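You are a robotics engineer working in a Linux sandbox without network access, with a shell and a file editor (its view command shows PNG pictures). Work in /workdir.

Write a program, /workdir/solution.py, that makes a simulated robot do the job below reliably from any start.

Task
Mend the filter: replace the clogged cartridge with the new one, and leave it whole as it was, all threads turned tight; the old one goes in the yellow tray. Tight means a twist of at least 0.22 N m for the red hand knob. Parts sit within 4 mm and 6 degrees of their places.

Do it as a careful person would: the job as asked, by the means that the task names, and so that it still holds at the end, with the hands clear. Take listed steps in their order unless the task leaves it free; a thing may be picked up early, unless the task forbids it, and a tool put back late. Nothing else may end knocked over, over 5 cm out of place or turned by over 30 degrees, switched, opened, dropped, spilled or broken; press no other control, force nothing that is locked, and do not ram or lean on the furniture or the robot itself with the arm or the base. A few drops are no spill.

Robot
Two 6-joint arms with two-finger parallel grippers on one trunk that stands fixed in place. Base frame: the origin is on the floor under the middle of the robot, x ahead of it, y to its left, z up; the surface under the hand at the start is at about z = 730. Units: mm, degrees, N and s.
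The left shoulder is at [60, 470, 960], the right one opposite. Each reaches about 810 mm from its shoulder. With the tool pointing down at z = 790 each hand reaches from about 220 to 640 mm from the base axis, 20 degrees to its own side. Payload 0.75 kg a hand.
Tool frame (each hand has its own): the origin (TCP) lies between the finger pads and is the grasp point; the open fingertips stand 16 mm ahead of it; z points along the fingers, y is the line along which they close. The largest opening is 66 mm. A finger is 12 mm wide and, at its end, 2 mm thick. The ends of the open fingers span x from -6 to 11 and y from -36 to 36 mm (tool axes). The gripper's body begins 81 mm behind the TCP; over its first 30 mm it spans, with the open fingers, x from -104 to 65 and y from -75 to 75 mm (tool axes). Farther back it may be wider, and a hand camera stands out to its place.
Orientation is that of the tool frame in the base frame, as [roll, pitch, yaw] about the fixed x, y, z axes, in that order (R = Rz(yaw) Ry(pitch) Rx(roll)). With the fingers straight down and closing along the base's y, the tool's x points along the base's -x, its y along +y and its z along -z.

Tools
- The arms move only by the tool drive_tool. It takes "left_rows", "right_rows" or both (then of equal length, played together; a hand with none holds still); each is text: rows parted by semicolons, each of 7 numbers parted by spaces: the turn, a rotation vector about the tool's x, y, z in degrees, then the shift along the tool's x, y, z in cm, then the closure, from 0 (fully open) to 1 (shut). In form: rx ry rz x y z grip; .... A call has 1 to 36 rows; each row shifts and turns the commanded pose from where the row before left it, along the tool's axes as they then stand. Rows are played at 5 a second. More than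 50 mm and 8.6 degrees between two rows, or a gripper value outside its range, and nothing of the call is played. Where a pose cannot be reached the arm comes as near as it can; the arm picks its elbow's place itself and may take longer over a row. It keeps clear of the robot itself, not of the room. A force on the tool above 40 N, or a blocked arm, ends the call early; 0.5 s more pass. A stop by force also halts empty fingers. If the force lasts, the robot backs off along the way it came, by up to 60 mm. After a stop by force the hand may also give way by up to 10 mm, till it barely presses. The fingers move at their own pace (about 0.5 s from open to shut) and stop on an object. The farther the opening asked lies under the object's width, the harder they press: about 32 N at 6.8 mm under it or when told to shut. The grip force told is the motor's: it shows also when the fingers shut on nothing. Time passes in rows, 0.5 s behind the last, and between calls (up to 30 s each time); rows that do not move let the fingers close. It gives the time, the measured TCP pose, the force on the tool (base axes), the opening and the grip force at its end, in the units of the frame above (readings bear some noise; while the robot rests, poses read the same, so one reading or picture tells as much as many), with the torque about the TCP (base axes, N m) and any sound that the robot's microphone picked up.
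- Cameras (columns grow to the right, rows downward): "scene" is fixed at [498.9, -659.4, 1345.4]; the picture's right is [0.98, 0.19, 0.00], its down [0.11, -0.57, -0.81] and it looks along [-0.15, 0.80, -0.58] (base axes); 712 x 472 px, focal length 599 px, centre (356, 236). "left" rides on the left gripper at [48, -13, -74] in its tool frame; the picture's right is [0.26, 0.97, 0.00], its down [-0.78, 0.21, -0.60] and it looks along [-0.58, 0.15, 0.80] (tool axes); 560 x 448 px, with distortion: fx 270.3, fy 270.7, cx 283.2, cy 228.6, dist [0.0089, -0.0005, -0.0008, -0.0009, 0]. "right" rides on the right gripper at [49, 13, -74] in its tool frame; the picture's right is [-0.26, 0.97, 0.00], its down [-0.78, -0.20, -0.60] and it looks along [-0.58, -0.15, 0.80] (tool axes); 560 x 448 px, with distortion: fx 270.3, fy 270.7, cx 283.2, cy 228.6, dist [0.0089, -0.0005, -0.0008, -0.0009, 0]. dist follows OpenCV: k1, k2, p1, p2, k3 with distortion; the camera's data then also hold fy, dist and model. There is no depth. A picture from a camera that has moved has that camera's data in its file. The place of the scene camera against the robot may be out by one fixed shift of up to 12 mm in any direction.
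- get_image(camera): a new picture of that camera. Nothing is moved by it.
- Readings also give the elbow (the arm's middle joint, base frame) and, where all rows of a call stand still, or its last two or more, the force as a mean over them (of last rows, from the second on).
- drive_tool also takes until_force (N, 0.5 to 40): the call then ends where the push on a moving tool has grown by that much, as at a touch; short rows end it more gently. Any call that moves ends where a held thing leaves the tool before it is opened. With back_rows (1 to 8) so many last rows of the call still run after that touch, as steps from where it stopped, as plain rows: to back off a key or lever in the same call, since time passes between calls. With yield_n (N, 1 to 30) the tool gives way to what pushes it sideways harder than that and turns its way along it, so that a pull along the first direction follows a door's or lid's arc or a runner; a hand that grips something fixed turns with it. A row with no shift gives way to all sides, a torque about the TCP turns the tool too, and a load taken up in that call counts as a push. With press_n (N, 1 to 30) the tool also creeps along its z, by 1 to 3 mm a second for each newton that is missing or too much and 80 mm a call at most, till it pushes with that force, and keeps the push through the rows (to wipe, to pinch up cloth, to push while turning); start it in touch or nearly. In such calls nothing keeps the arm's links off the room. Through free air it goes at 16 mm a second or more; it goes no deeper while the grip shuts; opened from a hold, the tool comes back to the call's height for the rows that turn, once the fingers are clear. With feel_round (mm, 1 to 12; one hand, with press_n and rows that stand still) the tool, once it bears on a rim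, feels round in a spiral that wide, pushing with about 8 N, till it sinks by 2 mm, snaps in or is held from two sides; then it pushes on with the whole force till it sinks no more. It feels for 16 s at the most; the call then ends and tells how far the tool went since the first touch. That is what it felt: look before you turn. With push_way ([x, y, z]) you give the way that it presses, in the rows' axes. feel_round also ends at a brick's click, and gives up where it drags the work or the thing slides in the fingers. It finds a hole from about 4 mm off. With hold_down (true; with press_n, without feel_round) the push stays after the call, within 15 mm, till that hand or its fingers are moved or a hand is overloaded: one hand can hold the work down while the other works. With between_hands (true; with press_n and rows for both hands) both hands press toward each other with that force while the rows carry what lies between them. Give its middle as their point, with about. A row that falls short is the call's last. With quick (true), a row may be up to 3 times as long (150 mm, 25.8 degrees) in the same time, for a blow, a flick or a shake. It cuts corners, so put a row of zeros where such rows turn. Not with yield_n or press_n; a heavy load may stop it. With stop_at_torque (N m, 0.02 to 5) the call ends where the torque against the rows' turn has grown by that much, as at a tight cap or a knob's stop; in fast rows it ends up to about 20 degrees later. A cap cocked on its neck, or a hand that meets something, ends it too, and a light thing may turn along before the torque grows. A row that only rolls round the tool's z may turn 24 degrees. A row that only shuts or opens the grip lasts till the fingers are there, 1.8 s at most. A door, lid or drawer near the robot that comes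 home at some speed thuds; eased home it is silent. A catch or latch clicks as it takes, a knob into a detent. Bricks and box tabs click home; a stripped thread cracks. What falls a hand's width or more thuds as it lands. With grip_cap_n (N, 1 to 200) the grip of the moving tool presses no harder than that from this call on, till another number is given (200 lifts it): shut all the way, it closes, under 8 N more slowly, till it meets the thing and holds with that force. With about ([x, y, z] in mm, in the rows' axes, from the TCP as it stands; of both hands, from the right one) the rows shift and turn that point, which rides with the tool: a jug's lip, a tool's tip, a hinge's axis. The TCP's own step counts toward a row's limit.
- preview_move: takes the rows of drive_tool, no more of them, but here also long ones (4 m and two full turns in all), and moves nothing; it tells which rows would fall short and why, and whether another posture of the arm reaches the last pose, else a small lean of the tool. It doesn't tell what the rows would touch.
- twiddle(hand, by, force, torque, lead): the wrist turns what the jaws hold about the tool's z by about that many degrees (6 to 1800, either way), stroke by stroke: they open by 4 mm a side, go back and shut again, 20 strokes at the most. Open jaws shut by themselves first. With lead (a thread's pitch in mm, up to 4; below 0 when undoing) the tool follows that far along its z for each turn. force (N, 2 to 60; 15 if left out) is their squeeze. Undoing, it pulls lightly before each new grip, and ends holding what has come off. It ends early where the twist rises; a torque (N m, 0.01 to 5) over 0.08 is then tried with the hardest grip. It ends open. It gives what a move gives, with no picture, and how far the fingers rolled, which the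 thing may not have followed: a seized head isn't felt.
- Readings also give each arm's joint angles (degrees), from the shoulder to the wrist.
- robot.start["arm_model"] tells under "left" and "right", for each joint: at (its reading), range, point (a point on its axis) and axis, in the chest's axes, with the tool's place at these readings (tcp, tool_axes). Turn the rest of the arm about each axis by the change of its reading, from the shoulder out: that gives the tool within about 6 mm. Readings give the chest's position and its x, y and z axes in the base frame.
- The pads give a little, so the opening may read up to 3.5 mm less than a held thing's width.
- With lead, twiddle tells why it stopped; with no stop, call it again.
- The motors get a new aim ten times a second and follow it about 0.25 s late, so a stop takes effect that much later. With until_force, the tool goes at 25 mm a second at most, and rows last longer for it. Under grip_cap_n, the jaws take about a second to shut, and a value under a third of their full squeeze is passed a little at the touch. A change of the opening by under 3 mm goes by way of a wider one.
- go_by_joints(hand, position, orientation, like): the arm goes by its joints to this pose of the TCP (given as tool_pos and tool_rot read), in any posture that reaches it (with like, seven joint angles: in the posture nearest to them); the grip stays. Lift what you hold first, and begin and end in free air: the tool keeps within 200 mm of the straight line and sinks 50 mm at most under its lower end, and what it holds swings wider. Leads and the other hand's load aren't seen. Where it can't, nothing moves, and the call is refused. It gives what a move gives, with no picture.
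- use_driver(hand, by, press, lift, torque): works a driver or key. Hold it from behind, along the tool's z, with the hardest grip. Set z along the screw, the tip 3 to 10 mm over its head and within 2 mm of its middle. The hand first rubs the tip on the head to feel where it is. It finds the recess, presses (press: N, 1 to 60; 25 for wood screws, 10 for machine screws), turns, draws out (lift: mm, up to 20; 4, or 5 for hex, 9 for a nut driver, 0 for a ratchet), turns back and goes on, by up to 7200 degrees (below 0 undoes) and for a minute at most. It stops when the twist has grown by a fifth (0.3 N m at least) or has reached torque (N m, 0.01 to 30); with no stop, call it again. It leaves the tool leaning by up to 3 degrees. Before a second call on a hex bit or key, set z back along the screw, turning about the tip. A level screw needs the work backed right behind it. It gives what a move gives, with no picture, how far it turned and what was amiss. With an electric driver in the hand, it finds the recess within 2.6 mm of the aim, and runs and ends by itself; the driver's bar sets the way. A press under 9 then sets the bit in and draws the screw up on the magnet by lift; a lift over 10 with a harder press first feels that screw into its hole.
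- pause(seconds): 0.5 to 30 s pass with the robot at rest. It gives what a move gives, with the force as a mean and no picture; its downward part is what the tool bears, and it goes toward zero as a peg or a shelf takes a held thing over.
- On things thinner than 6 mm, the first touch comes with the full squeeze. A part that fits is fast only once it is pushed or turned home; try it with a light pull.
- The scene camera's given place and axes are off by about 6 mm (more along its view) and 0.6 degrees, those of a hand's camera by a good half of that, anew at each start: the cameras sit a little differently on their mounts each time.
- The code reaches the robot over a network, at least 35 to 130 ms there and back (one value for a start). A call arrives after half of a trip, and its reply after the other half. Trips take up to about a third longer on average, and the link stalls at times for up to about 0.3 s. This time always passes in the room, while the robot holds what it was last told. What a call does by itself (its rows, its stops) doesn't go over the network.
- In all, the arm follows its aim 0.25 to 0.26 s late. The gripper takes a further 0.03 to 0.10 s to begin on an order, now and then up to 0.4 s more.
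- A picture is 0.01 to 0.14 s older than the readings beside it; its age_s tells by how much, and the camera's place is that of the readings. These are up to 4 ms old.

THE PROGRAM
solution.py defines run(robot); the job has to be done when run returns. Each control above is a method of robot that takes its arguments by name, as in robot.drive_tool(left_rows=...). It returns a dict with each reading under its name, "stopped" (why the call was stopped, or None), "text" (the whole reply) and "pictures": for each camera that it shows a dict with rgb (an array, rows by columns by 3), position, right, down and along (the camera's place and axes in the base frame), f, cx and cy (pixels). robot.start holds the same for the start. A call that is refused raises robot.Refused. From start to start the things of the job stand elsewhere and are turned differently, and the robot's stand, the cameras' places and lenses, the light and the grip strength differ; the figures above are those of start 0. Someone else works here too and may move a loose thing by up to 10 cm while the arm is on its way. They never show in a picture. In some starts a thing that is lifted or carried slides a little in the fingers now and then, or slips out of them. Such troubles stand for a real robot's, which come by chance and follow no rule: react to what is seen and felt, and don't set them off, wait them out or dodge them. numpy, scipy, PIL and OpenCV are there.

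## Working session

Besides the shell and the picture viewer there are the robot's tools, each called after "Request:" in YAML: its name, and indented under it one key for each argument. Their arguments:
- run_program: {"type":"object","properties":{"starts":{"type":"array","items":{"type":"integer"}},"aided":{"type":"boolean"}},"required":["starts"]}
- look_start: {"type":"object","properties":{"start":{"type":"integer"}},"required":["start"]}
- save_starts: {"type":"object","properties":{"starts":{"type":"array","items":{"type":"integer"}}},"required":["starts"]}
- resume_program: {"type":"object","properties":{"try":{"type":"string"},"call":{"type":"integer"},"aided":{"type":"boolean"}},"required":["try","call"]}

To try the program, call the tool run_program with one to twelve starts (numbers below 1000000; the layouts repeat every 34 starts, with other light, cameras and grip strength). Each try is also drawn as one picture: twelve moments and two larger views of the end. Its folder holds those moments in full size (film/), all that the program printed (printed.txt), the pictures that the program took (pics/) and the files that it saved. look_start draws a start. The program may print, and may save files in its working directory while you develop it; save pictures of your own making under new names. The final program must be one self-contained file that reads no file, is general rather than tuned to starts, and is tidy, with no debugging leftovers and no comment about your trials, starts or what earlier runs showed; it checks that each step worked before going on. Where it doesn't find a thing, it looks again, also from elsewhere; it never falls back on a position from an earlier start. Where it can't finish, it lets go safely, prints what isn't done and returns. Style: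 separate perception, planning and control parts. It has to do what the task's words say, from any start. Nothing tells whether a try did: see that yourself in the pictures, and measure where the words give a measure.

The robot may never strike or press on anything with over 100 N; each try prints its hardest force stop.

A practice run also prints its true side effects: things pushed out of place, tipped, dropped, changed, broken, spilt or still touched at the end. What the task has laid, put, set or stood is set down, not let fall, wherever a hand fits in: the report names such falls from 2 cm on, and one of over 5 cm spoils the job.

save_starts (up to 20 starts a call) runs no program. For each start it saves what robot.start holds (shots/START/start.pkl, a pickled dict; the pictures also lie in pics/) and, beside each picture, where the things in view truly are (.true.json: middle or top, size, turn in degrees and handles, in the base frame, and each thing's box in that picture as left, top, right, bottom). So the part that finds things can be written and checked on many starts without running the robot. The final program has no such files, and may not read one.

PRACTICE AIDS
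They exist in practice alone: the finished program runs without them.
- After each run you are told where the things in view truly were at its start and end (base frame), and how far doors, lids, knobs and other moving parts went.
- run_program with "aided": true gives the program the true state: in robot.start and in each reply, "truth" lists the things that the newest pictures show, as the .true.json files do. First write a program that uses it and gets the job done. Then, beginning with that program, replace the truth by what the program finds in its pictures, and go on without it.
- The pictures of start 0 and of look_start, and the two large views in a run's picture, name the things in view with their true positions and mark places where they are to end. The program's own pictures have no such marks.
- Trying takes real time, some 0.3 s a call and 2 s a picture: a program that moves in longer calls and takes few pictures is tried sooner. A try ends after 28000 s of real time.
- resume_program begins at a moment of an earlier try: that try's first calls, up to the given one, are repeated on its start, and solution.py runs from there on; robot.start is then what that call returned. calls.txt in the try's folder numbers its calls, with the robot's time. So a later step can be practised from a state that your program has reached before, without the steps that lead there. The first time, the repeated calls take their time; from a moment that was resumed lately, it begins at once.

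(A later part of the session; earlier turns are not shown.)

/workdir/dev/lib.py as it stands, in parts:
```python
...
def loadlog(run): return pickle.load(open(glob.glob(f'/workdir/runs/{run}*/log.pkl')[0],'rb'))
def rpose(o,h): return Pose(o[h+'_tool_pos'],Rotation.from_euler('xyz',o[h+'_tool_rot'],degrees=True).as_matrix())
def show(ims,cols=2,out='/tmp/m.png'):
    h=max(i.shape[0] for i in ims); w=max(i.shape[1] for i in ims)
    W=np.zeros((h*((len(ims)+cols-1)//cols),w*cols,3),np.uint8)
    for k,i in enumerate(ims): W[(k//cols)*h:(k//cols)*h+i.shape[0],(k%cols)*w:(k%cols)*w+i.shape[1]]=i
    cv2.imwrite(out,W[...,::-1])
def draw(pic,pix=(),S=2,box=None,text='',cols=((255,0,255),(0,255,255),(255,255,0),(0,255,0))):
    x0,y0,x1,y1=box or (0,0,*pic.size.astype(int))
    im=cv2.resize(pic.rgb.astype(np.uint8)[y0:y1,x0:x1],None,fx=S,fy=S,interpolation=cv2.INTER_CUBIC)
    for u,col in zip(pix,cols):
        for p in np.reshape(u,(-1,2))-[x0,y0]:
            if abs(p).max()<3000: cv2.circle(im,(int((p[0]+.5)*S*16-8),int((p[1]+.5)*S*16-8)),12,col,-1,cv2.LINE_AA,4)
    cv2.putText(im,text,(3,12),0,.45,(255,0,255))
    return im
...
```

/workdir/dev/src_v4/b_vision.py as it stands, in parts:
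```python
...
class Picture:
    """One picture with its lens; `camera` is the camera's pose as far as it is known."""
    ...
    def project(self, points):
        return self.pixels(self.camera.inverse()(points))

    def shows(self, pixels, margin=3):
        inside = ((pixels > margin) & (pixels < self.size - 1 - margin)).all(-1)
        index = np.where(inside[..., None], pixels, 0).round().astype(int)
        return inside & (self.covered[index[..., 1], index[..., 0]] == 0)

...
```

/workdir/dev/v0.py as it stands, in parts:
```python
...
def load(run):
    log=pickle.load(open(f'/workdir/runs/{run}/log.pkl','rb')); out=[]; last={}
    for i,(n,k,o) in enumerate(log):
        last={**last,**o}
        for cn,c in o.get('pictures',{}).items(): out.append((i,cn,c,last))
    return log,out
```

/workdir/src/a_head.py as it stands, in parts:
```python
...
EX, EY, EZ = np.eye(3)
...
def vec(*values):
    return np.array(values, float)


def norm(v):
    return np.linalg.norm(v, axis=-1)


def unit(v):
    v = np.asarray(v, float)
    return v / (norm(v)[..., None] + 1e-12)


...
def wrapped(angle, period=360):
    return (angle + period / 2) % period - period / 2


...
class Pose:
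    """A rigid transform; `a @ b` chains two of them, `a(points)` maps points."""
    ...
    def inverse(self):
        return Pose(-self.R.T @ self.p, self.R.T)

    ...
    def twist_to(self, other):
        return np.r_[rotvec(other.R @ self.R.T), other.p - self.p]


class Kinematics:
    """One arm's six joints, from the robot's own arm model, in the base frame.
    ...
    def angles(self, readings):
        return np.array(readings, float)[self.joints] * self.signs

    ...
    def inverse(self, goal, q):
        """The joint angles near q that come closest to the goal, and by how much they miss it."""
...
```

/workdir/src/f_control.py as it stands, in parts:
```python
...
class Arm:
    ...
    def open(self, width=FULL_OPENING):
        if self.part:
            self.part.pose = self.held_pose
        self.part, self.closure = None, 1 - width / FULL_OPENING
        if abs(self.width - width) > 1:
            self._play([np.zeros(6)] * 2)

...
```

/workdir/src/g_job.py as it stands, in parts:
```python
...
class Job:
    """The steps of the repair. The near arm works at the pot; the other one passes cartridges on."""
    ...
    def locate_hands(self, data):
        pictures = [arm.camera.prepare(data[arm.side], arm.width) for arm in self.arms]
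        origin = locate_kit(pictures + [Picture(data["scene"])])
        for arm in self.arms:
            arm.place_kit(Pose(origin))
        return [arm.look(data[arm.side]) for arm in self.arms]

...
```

```bash
cd /workdir; python3 - <<'EOF'
exec(open('/workdir/dev/lib.py').read())
import json
for s in (0,4,9,33,8,12,16,17,23,26,30,42):
    st=pickle.load(open(f'/workdir/shots/{s}/start.pkl','rb')); T={}
    for c in ('scene','left','right'):
        for t in json.load(open(f'/workdir/shots/{s}/pics/000_{c}.true.json'))['things']:
            if 'centre' in t: T[t['name']]=t
    P=vec(*T['filter kit board']['centre'][:2],0)+(10,0,0)
    class R: start=st
    j=Job(R); pics=j.locate_hands(st['pictures']); out=[]
    for a in j.arms:
        t=Pose(P)@a.pose; r=a.read
        out.append(f"rot{(r.R.T@r.twist_to(t)[:3]).round(1)} tcp{(t.p-r.p).round(0)} wrist{(t.p-200*t.axis-r.p+200*r.axis).round(0)}")
    print(s,*out)
for run in ('013_start9','013_start4','013_start0'):
    log,looks=loadlog(run)
    for l in looks[:9]:
        t=Pose(l['P'])@Pose(**l['tool']); r=Pose(**l['read'])
        print(run,l['n'],l['side'],f"rot{(r.twist_to(t)[:3]).round(1)} tcp{(t.p-r.p).round(0)} wrist{(t.p-200*t.axis-r.p+200*r.axis).round(0)}",r.p.round())
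EOF
```

```text
0 rot[-3.3 -2.3 -0.3] tcp[ 3.  4. -3.] wrist[-5. -8. -4.] rot[ 1.6 -0.4 -2.5] tcp[-0. -3. -2.] wrist[-2.  2. -2.]
4 rot[-1.2  0.1  0. ] tcp[-0.  3. -5.] wrist[ 0. -1. -5.] rot[-1.1 -1.3 -1.4] tcp[-3.  3. -1.] wrist[-8. -1. -1.]
9 rot[ 5.5  0.7 -2. ] tcp[-11.  -8.   1.] wrist[-9. 11.  0.] rot[ 1.8 -3.1 -5. ] tcp[ 4.  2. -4.] wrist[-7.  8. -4.]
33 rot[-2.2 -2.2 -0.4] tcp[ 1. -1. -1.] wrist[-7. -9. -1.] rot[-1.1 -0.5 -2.5] tcp[-3.  3. -2.] wrist[-4. -1. -2.]
8 rot[ 0.5 -1.6  2. ] tcp[-2. -2. -3.] wrist[-8. -0. -3.] rot[ 4.2 -4.  -1.9] tcp[ 7. -2. -2.] wrist[-7. 13. -4.]
12 rot[-5.2 -1.5  4.4] tcp[ 7.  7. -2.] wrist[  1. -11.  -3.] rot[0.4 2.7 0.9] tcp[-0. -7. -1.] wrist[ 9. -6. -1.]
16 rot[-0.8  0.8 -1.2] tcp[-2.  3. -3.] wrist[ 1. -0. -3.] rot[ 1.2  0.5 -3.3] tcp[ 2. -5. -1.] wrist[ 3. -0. -1.]
17 rot[-2.3  1.7  6.8] tcp[ 2.  7. -1.] wrist[ 7. -2. -1.] rot[-0.7  3.4  0.8] tcp[-2. -7. -0.] wrist[ 10. -10.  -1.]
23 rot[ 3.8 -2.6  0.7] tcp[-6. -9. -1.] wrist[-15.   4.  -1.] rot[ 0.2 -1.2 -3.6] tcp[ 0.  0. -1.] wrist[-4.  1. -1.]
26 rot[-1.2 -1.4 -1.2] tcp[-2. -1. -4.] wrist[-7. -5. -4.] rot[-0.4  0.9 -1. ] tcp[-2.  0. -2.] wrist[ 1. -1. -2.]
30 rot[ 0.6 -0.8 -1.5] tcp[-4. -2. -7.] wrist[-6.  1. -7.] rot[-4.6  4.6 -1.1] tcp[-5. -2.  2.] wrist[ 12. -18.   1.]
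42 rot[ 0.6 -2.   1.9] tcp[-3. -2. -5.] wrist[-10.   0.  -5.] rot[ 4.2 -4.  -1.6] tcp[ 6. -2. -2.] wrist[-8. 13. -4.]
013_start9 0 left rot[-5.5  0.7  2. ] tcp[-11.  -8.   1.] wrist[-9. 11.  0.] [ 325.  142. 1023.]
013_start9 0 right rot[-1.8 -3.1  5. ] tcp[ 4.  2. -4.] wrist[-7.  8. -4.] [ 268. -109. 1062.]
013_start9 3 left rot[-1.6 -0.3  6.2] tcp[8. 5. 6.] wrist[-8.  9.  2.] [433.  73. 826.]
013_start9 5 left rot[-0.7 -0.2  6.2] tcp[8. 5. 4.] wrist[-8.  7.  2.] [411.  60. 771.]
013_start9 11 left rot[-1.  -0.2  6.1] tcp[9. 4. 5.] wrist[-7.  7.  2.] [407.  63. 800.]
013_start9 13 left rot[-1.2 -0.1  6.1] tcp[9. 4. 5.] wrist[-8.  8.  2.] [413.  60. 818.]
013_start9 15 left rot[-0.7 -0.1  6.1] tcp[9. 4. 3.] wrist[-7.  7.  2.] [415.  59. 769.]
013_start9 23 left rot[-1.3  0.1  6.1] tcp[9. 5. 6.] wrist[-7.  9.  2.] [421.  37. 802.]
013_start9 25 left rot[-1.5  0.   6.1] tcp[9. 5. 7.] wrist[-7. 10.  3.] [423.  42. 819.]
013_start4 0 left rot[ 1.2  0.1 -0. ] tcp[-0.  3. -5.] wrist[ 0. -1. -5.] [ 274.   98. 1083.]
013_start4 0 right rot[ 1.1 -1.3  1.4] tcp[-3.  3. -1.] wrist[-8. -1. -1.] [ 308. -175. 1104.]
013_start4 3 right rot[ 1.2 -1.1  1.4] tcp[-2.  4.  0.] wrist[-6.  0.  0.] [424. -51. 933.]
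013_start4 5 right rot[ 1.2 -1.   1.5] tcp[-2.  4.  1.] wrist[-5. -0.  1.] [420. -55. 889.]
013_start4 12 right rot[ 1.1 -1.2  1.5] tcp[-2.  5. -0.] wrist[-7.  1. -0.] [422. -54. 892.]
013_start4 18 right rot[ 1.2 -1.2  1.5] tcp[-3.  4. -0.] wrist[-7. -0. -1.] [415. -40. 945.]
013_start4 20 right rot[ 1.1 -1.2  1.5] tcp[-2.  4. -0.] wrist[-7.  0. -0.] [432. -60. 935.]
013_start4 22 right rot[ 1.1 -1.3  1.5] tcp[-2.  4. -0.] wrist[-7.  0. -0.] [430. -58. 896.]
013_start4 27 right rot[ 1.1 -1.3  1.5] tcp[-2.  4. -0.] wrist[-7.  1. -0.] [430. -58. 894.]
013_start0 0 left rot[ 3.3 -2.3  0.2] tcp[ 3.  4. -3.] wrist[-5. -8. -4.] [ 350.   52. 1022.]
013_start0 0 right rot[-1.6 -0.3  2.5] tcp[-0. -3. -2.] wrist[-2.  2. -2.] [ 356. -220. 1068.]
013_start0 3 right rot[-1.5 -0.2  2.7] tcp[ 0. -2. -0.] wrist[-0.  3. -0.] [473. -98. 932.]
013_start0 5 right rot[-1.5 -0.2  2.8] tcp[ 0. -2. -0.] wrist[-0.  3. -0.] [468. -97. 892.]
013_start0 10 right rot[-1.5 -0.2  2.8] tcp[-1. -1. -1.] wrist[-1.  4. -1.] [ 469. -100.  891.]
013_start0 17 right rot[-1.7 -0.4  2.7] tcp[ 0. -2. -1.] wrist[-1.  4. -1.] [456. -89. 938.]
013_start0 19 right rot[-1.8 -0.8  2.6] tcp[-0. -3. -3.] wrist[-3.  3. -3.] [ 337. -126. 1022.]
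013_start0 21 right rot[-1.7 -0.7  2.8] tcp[-1. -2. -3.] wrist[-3.  4. -3.] [ 336. -218. 1026.]
013_start0 24 left rot[ 3.4 -2.1 -0.6] tcp[ 4.  5. -4.] wrist[-3. -6. -4.] [ 326.  116. 1024.]
```

```bash
cd /workdir; python3 - <<'EOF'
exec(open('/workdir/dev/lib.py').read())
np.set_printoptions(precision=1)
for run in ('013_start9','013_start33','013_start0'):
    log,looks=loadlog(run); st=log[0][2]
    K={s:Kinematics(st,s) for s in ('left','right')}; last={}
    for l in looks:
        s=l['side']; n=l['n']
        while s+'_joint angles' not in log[n][2] or log[n][2][s+'_joint angles'] is None: n-=1
        t=Pose(l['P'])@Pose(**l['tool']); r=Pose(**l['read'])
        q,_=K[s].inverse(r,K[s].angles(log[n][2][s+'_joint angles'])); qt,m=K[s].inverse(t,q)
        if s not in last or norm((q-last[s])[:5])>14:
            print(run,l['n'],s[0],'q',q.round(),'dq',wrapped(qt-q),'err',r.twist_to(t),l['part'] or ''); last[s]=q
EOF
```

```text
013_start9 0 l q [51. 13. 80. -0. 88. 51.] dq [ 0.  -2.9  4.   4.  -5.   1.6] err [ -5.5   0.7   2.  -11.3  -7.8   1. ] 
013_start9 0 r q [ 60.  12.  74.   0.  95. -60.] dq [ 1.4  0.6  0.  -3.6 -0.7  3.9] err [-1.8 -3.1  5.   3.8  1.7 -4. ] 
013_start9 3 l q [  34.   37.   94.   64.   41. -106.] dq [-0.3 -1.9  3.3  5.9 -4.3 -1.5] err [-1.6 -0.3  6.2  7.6  5.3  6.3] 
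013_start9 5 l q [  35.   45.   94.   76.   42. -121.] dq [-0.2 -1.6  3.1  6.6 -3.9 -2.2] err [-0.7 -0.2  6.2  8.5  4.8  3.6] 
013_start9 38 l q [  37.   40.   86.   64.   45. -103.] dq [-0.3 -2.   3.5  5.7 -4.2 -1.3] err [-2.   0.2  6.   7.9  3.7  7.7] 
013_start9 83 l q [ 38.  34.  78.  51.  55. -88.] dq [-0.2 -2.2  3.3  2.  -5.2  2.1] err [-1.3 -0.   6.2  8.5  3.1  6. ] 
013_start33 0 l q [ 25. -10.  99.   0.  92.  25.] dq [ 2.1 -0.4  0.6 -3.  -1.1  2.5] err [ 2.3 -2.2  0.4  0.8 -1.4 -0.6] 
013_start33 0 r q [ 62.  31.  41.   0. 109. -62.] dq [ 0.4 -1.3  2.6  0.1 -2.5  2.1] err [ 1.1 -0.4  2.5 -2.6  2.7 -2. ] 
013_start33 3 r q [ 52.  17.  74.   0.  89. -54.] dq [ 0.3 -1.   1.8  0.2 -2.1  2. ] err [ 1.1 -0.6  2.3 -2.7  1.8 -2.1] 
013_start33 6 l q [40. 27. 77.  3. 76. 39.] dq [ 0.8 -0.6  0.8 -1.9 -1.4  0.5] err [ 0.6 -2.1 -0.8  0.5 -1.3  0.8] 
013_start33 73 l q [ 26.  32.  97.   3.  53. 103.] dq [ 1.3 -0.7  1.4 -2.4 -2.4  2.3] err [ 1.  -2.3 -0.4 -1.1 -3.1 -0.7] knob
013_start33 79 l q [ 36.  25.  86.  14.  64. 112.] dq [ 1.3 -0.3  0.6 -2.5 -1.4  1.3] err [ 1.4 -2.  -0.6 -1.4 -2.2 -2.1] 
013_start33 85 l q [ 29.   8. 126.  17.  41. 117.] dq [ 1.2 -0.3  0.9 -2.2 -1.7  1. ] err [ 1.1 -1.6 -1.4 -2.  -0.2 -2.6] hood
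013_start33 91 l q [ 37.  27.  89.  13.  59. 122.] dq [ 1.3 -0.3  0.7 -2.4 -1.6  1.4] err [ 1.2 -2.  -0.7 -1.6 -2.5 -2.1] 
013_start33 97 l q [  6.   9. 119.  15.  45. 127.] dq [ 1.4 -0.5  0.9 -2.9 -1.5  1.7] err [ 2.2 -1.  -1.3 -2.1 -0.8 -2. ] old cartridge
013_start33 104 r q [  44.   46.   57.    5.   68. -155.] dq [ 0.1 -0.7  1.3  0.2 -1.7  2.3] err [ 0.7 -1.   2.1 -0.3  1.6  0.3] 
013_start33 113 r q [  58.   36.   76.    5.   58. -158.] dq [ 0.3 -0.7  1.4 -0.1 -1.9  1.8] err [ 0.8 -1.1  1.9 -1.7  1.1 -0.4] new cartridge
013_start33 121 l q [ 56.  38.  75.  11.  59. 128.] dq [ 1.1 -0.   0.5 -2.1 -1.4  1.1] err [ 0.4 -2.  -0.7 -2.8 -3.2 -2.5] 
013_start33 127 l q [ 37.  20.  80.  10.  72. 135.] dq [ 1.4 -0.5  0.9 -2.6 -1.5  1.6] err [ 1.3 -2.2 -0.1 -1.6 -2.2 -1.3] new cartridge
013_start33 134 l q [ 37.  25.  91.  12.  56. 132.] dq [ 1.3 -0.3  0.8 -2.4 -1.5  1.4] err [ 1.1 -2.  -0.8 -2.  -2.6 -1.7] 
013_start33 136 l q [ 29.   7. 125.  18.  42. 115.] dq [ 1.4 -0.4  0.9 -2.3 -1.8  1.4] err [ 1.2 -1.7 -1.2 -2.2 -0.9 -2. ] 
013_start33 142 l q [ 37.  21.  79.  11.  74. 126.] dq [ 1.3 -0.6  1.1 -2.6 -1.6  1.5] err [ 1.4 -2.2 -0.  -1.7 -1.7 -1.7] hood
013_start33 151 l q [ 26.  32.  97.   3.  53. 101.] dq [ 1.3 -0.3  0.7 -2.6 -1.5  1.5] err [ 1.4 -1.8 -1.3 -0.4 -2.5 -1. ] 
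013_start33 157 l q [ 40.  28.  77.   2.  75. 165.] dq [ 1.2 -0.8  1.4 -2.5 -1.8  1.5] err [ 1.  -2.5 -0.4 -1.2 -1.7 -0.6] knob
013_start0 0 l q [55. 34. 48. -0. 99. 55.] dq [ 1.   0.9 -0.9 -3.8  1.4  0.6] err [ 3.3 -2.3  0.2  3.1  3.8 -3.3] 
013_start0 0 r q [ 40.   6.  81.   0.  93. -40.] dq [ 0.4  0.   0.3 -1.5  0.4  2.2] err [-1.6 -0.3  2.5 -0.4 -3.4 -1.6] 
013_start0 3 r q [ 42.  44.  46.   1.  89. -44.] dq [ 0.3  0.5 -1.  -1.2  1.3  2.4] err [-1.5 -0.2  2.7  0.1 -2.2 -0.1] 
013_start0 19 r q [ 51.  15.  77.   1.  86. -53.] dq [ 0.5  0.1  0.5 -1.7  0.3  2. ] err [-1.8 -0.8  2.6 -0.1 -3.2 -3.4] 
013_start0 21 r q [ 41.   2.  94.   2.  82. -19.] dq [ 0.7  0.1  0.5 -1.7  0.1  1.9] err [-1.7 -0.7  2.8 -0.6 -2.4 -3.3] 
013_start0 24 l q [52. 16. 76.  3. 87. 50.] dq [ 0.9  0.7 -0.2 -3.8  0.9  0.4] err [ 3.4 -2.1 -0.6  3.9  5.4 -4.4] 
013_start0 27 r q [ 32.  -7. 105.   2.  82. -59.] dq [ 0.5  0.   0.7 -1.5 -0.1  2.1] err [-1.6 -0.3  2.8 -1.  -3.3 -3.5] 
013_start0 30 l q [42.  2. 95.  3. 83. 67.] dq [ 1.1  0.6  0.1 -3.9  0.6  0.5] err [ 3.8 -1.6 -1.   2.9  6.4 -4.7] 
013_start0 32 l q [ 30.  -7. 105.   4.  82.   5.] dq [ 1.4  0.7  0.3 -3.9  0.2  1. ] err [ 3.9 -0.9 -1.   1.2  5.4 -6. ] 
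013_start0 38 r q [ 53.  16.  76.   0.  88. -56.] dq [ 0.6  0.2  0.5 -1.8  0.2  1.9] err [-1.8 -0.9  2.6 -0.1 -2.7 -4.1] 
013_start0 40 r q [ 42.   2.  94.   2.  83. -19.] dq [ 0.8  0.1  0.5 -1.8  0.   1.7] err [-1.7 -0.7  2.7 -0.7 -2.1 -3.6] 
013_start0 43 l q [52. 16. 75.  3. 86. 52.] dq [ 1.   0.6  0.1 -3.9  0.6  0.6] err [ 3.4 -2.3 -0.5  3.5  5.2 -5.2] 
013_start0 46 r q [ 32.  -6. 105.   2.  81. -59.] dq [ 0.6  0.1  0.5 -1.5  0.1  1.9] err [-1.6 -0.2  2.7 -1.  -2.9 -3.2] 
013_start0 49 l q [41.  1. 95.  4. 83. 66.] dq [ 1.2  0.5  0.3 -4.   0.4  0.8] err [ 3.8 -1.7 -0.9  2.2  6.3 -5.2] 
013_start0 51 l q [ 31.  -7. 105.   4.  82.   6.] dq [ 1.5  0.5  0.5 -3.9  0.1  1.2] err [ 3.9 -1.  -0.9  0.9  5.4 -6.1] 
013_start0 57 r q [ 53.  16.  76.   0.  88. -56.] dq [ 0.6  0.2  0.4 -1.7  0.2  1.9] err [-1.7 -0.9  2.5  0.1 -2.4 -4. ] 
013_start0 59 r q [ 42.   3.  94.   2.  83. -19.] dq [ 0.8  0.2  0.4 -1.7  0.   1.7] err [-1.7 -0.7  2.7 -0.6 -1.9 -3.4] 
013_start0 62 l q [52. 16. 76.  3. 87. 52.] dq [ 1.1  0.5  0.2 -4.   0.5  0.8] err [ 3.4 -2.4 -0.4  3.   4.9 -5.4] 
013_start0 65 r q [ 31.  -7. 104.   2.  82. -59.] dq [ 0.6  0.1  0.6 -1.6  0.   2. ] err [-1.7 -0.3  2.8 -1.  -3.1 -3.4] 
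013_start0 68 l q [42.  2. 95.  4. 83. 66.] dq [ 1.2  0.5  0.4 -4.   0.4  0.9] err [ 3.8 -1.8 -0.9  2.1  6.2 -5.4] 
013_start0 70 l q [ 30.  -7. 105.   4.  82.   5.] dq [ 1.5  0.6  0.5 -3.8  0.1  1.1] err [ 3.9 -1.  -0.9  0.9  5.3 -6.2] 
013_start0 76 r q [ 53.  16.  75.   0.  88. -56.] dq [ 0.6  0.2  0.4 -1.7  0.2  1.8] err [-1.7 -0.9  2.5 -0.2 -2.4 -4. ] 
013_start0 78 r q [ 42.   2.  95.   2.  83. -20.] dq [ 0.8  0.3  0.3 -1.7  0.2  1.8] err [-1.8 -0.6  2.7 -0.5 -1.9 -3.5] 
013_start0 81 l q [52. 16. 76.  3. 86. 52.] dq [ 1.1  0.7  0.  -3.9  0.6  0.7] err [ 3.4 -2.2 -0.5  3.1  4.4 -5.4] 
013_start0 84 r q [ 31.  -7. 105.   2.  82. -59.] dq [ 0.6  0.1  0.5 -1.6  0.1  1.9] err [-1.7 -0.2  2.7 -1.1 -2.9 -3.4] 
013_start0 87 l q [42.  2. 94.  4. 83. 67.] dq [ 1.2  0.5  0.3 -4.1  0.5  0.9] err [ 3.9 -1.8 -0.9  2.4  6.1 -5.2] 
013_start0 89 l q [ 30.  -7. 105.   4.  82.   5.] dq [ 1.5  0.6  0.5 -3.9  0.1  1.1] err [ 3.9 -1.  -0.9  0.9  5.5 -6.3] 
```

```bash
cd /workdir; cat > dev/hand.py <<'EOF'
exec(open('/workdir/dev/lib.py').read())
import json
BOXES=[((-104,65),(-75,75),(-111,-81))]
if len(sys.argv)>1: BOXES=eval(sys.argv[1])
def boxpts():
    P=[]
    for b in BOXES:
        for k in range(3):
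            for u in b[(k+1)%3]:
                for v in b[(k+2)%3]:
                    for w in np.arange(b[k][0],b[k][1],3):
                        p=[0,0,0]; p[k]=w; p[(k+1)%3]=u; p[(k+2)%3]=v; P.append(p)
    return np.array(P,float)
cands=[]
for s in list(range(34))+[34,35,38,41,42,44,52,61,69,72,103,1000]:
    st=pickle.load(open(f'/workdir/shots/{s}/start.pkl','rb')); pic=Picture(st['pictures']['scene'])
    for h in ('left','right'):
        t=rpose(st,h); c=t(-100*EZ); at=pic.project(np.array([t(vec(x,0,z)) for x in (-104,65) for z in (0,-170)]))
        if pic.shows(at,5).all(): cands.append((s,h,t.R.T@unit(c-pic.camera.p),norm(c-pic.camera.p)))
pick=[]
for d in (EX,-EX,EY,-EY,unit(vec(1,1,1)),unit(vec(-1,1,1)),EZ,unit(vec(1,0,1))):
    c=max((c for c in cands if c[:2] not in [p[:2] for p in pick]),key=lambda c:c[2]@d-c[3]/1500); pick.append(c)
ims=[]
for s,h,d,dist in pick:
    st=pickle.load(open(f'/workdir/shots/{s}/start.pkl','rb')); pic=Picture(st['pictures']['scene']); t=rpose(st,h)
    pic.rgb=255*(pic.rgb/255)**0.55
    c=pic.project(t(-90*EZ)[None])[0]; r=int(150*pic.focal[0]/dist); x0,y0=np.clip((c-r).astype(int),0,None)
    ims.append(draw(pic,[pic.project(t(boxpts())),pic.project(t(np.array([k*EX for k in range(0,40,2)])))],S=175/r,box=(x0,y0,x0+2*r,y0+2*r),text=f'{s} {h} {d.round(1)}'))
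show(ims,4)
EOF
python3 dev/hand.py
```

```text
(no output)
```

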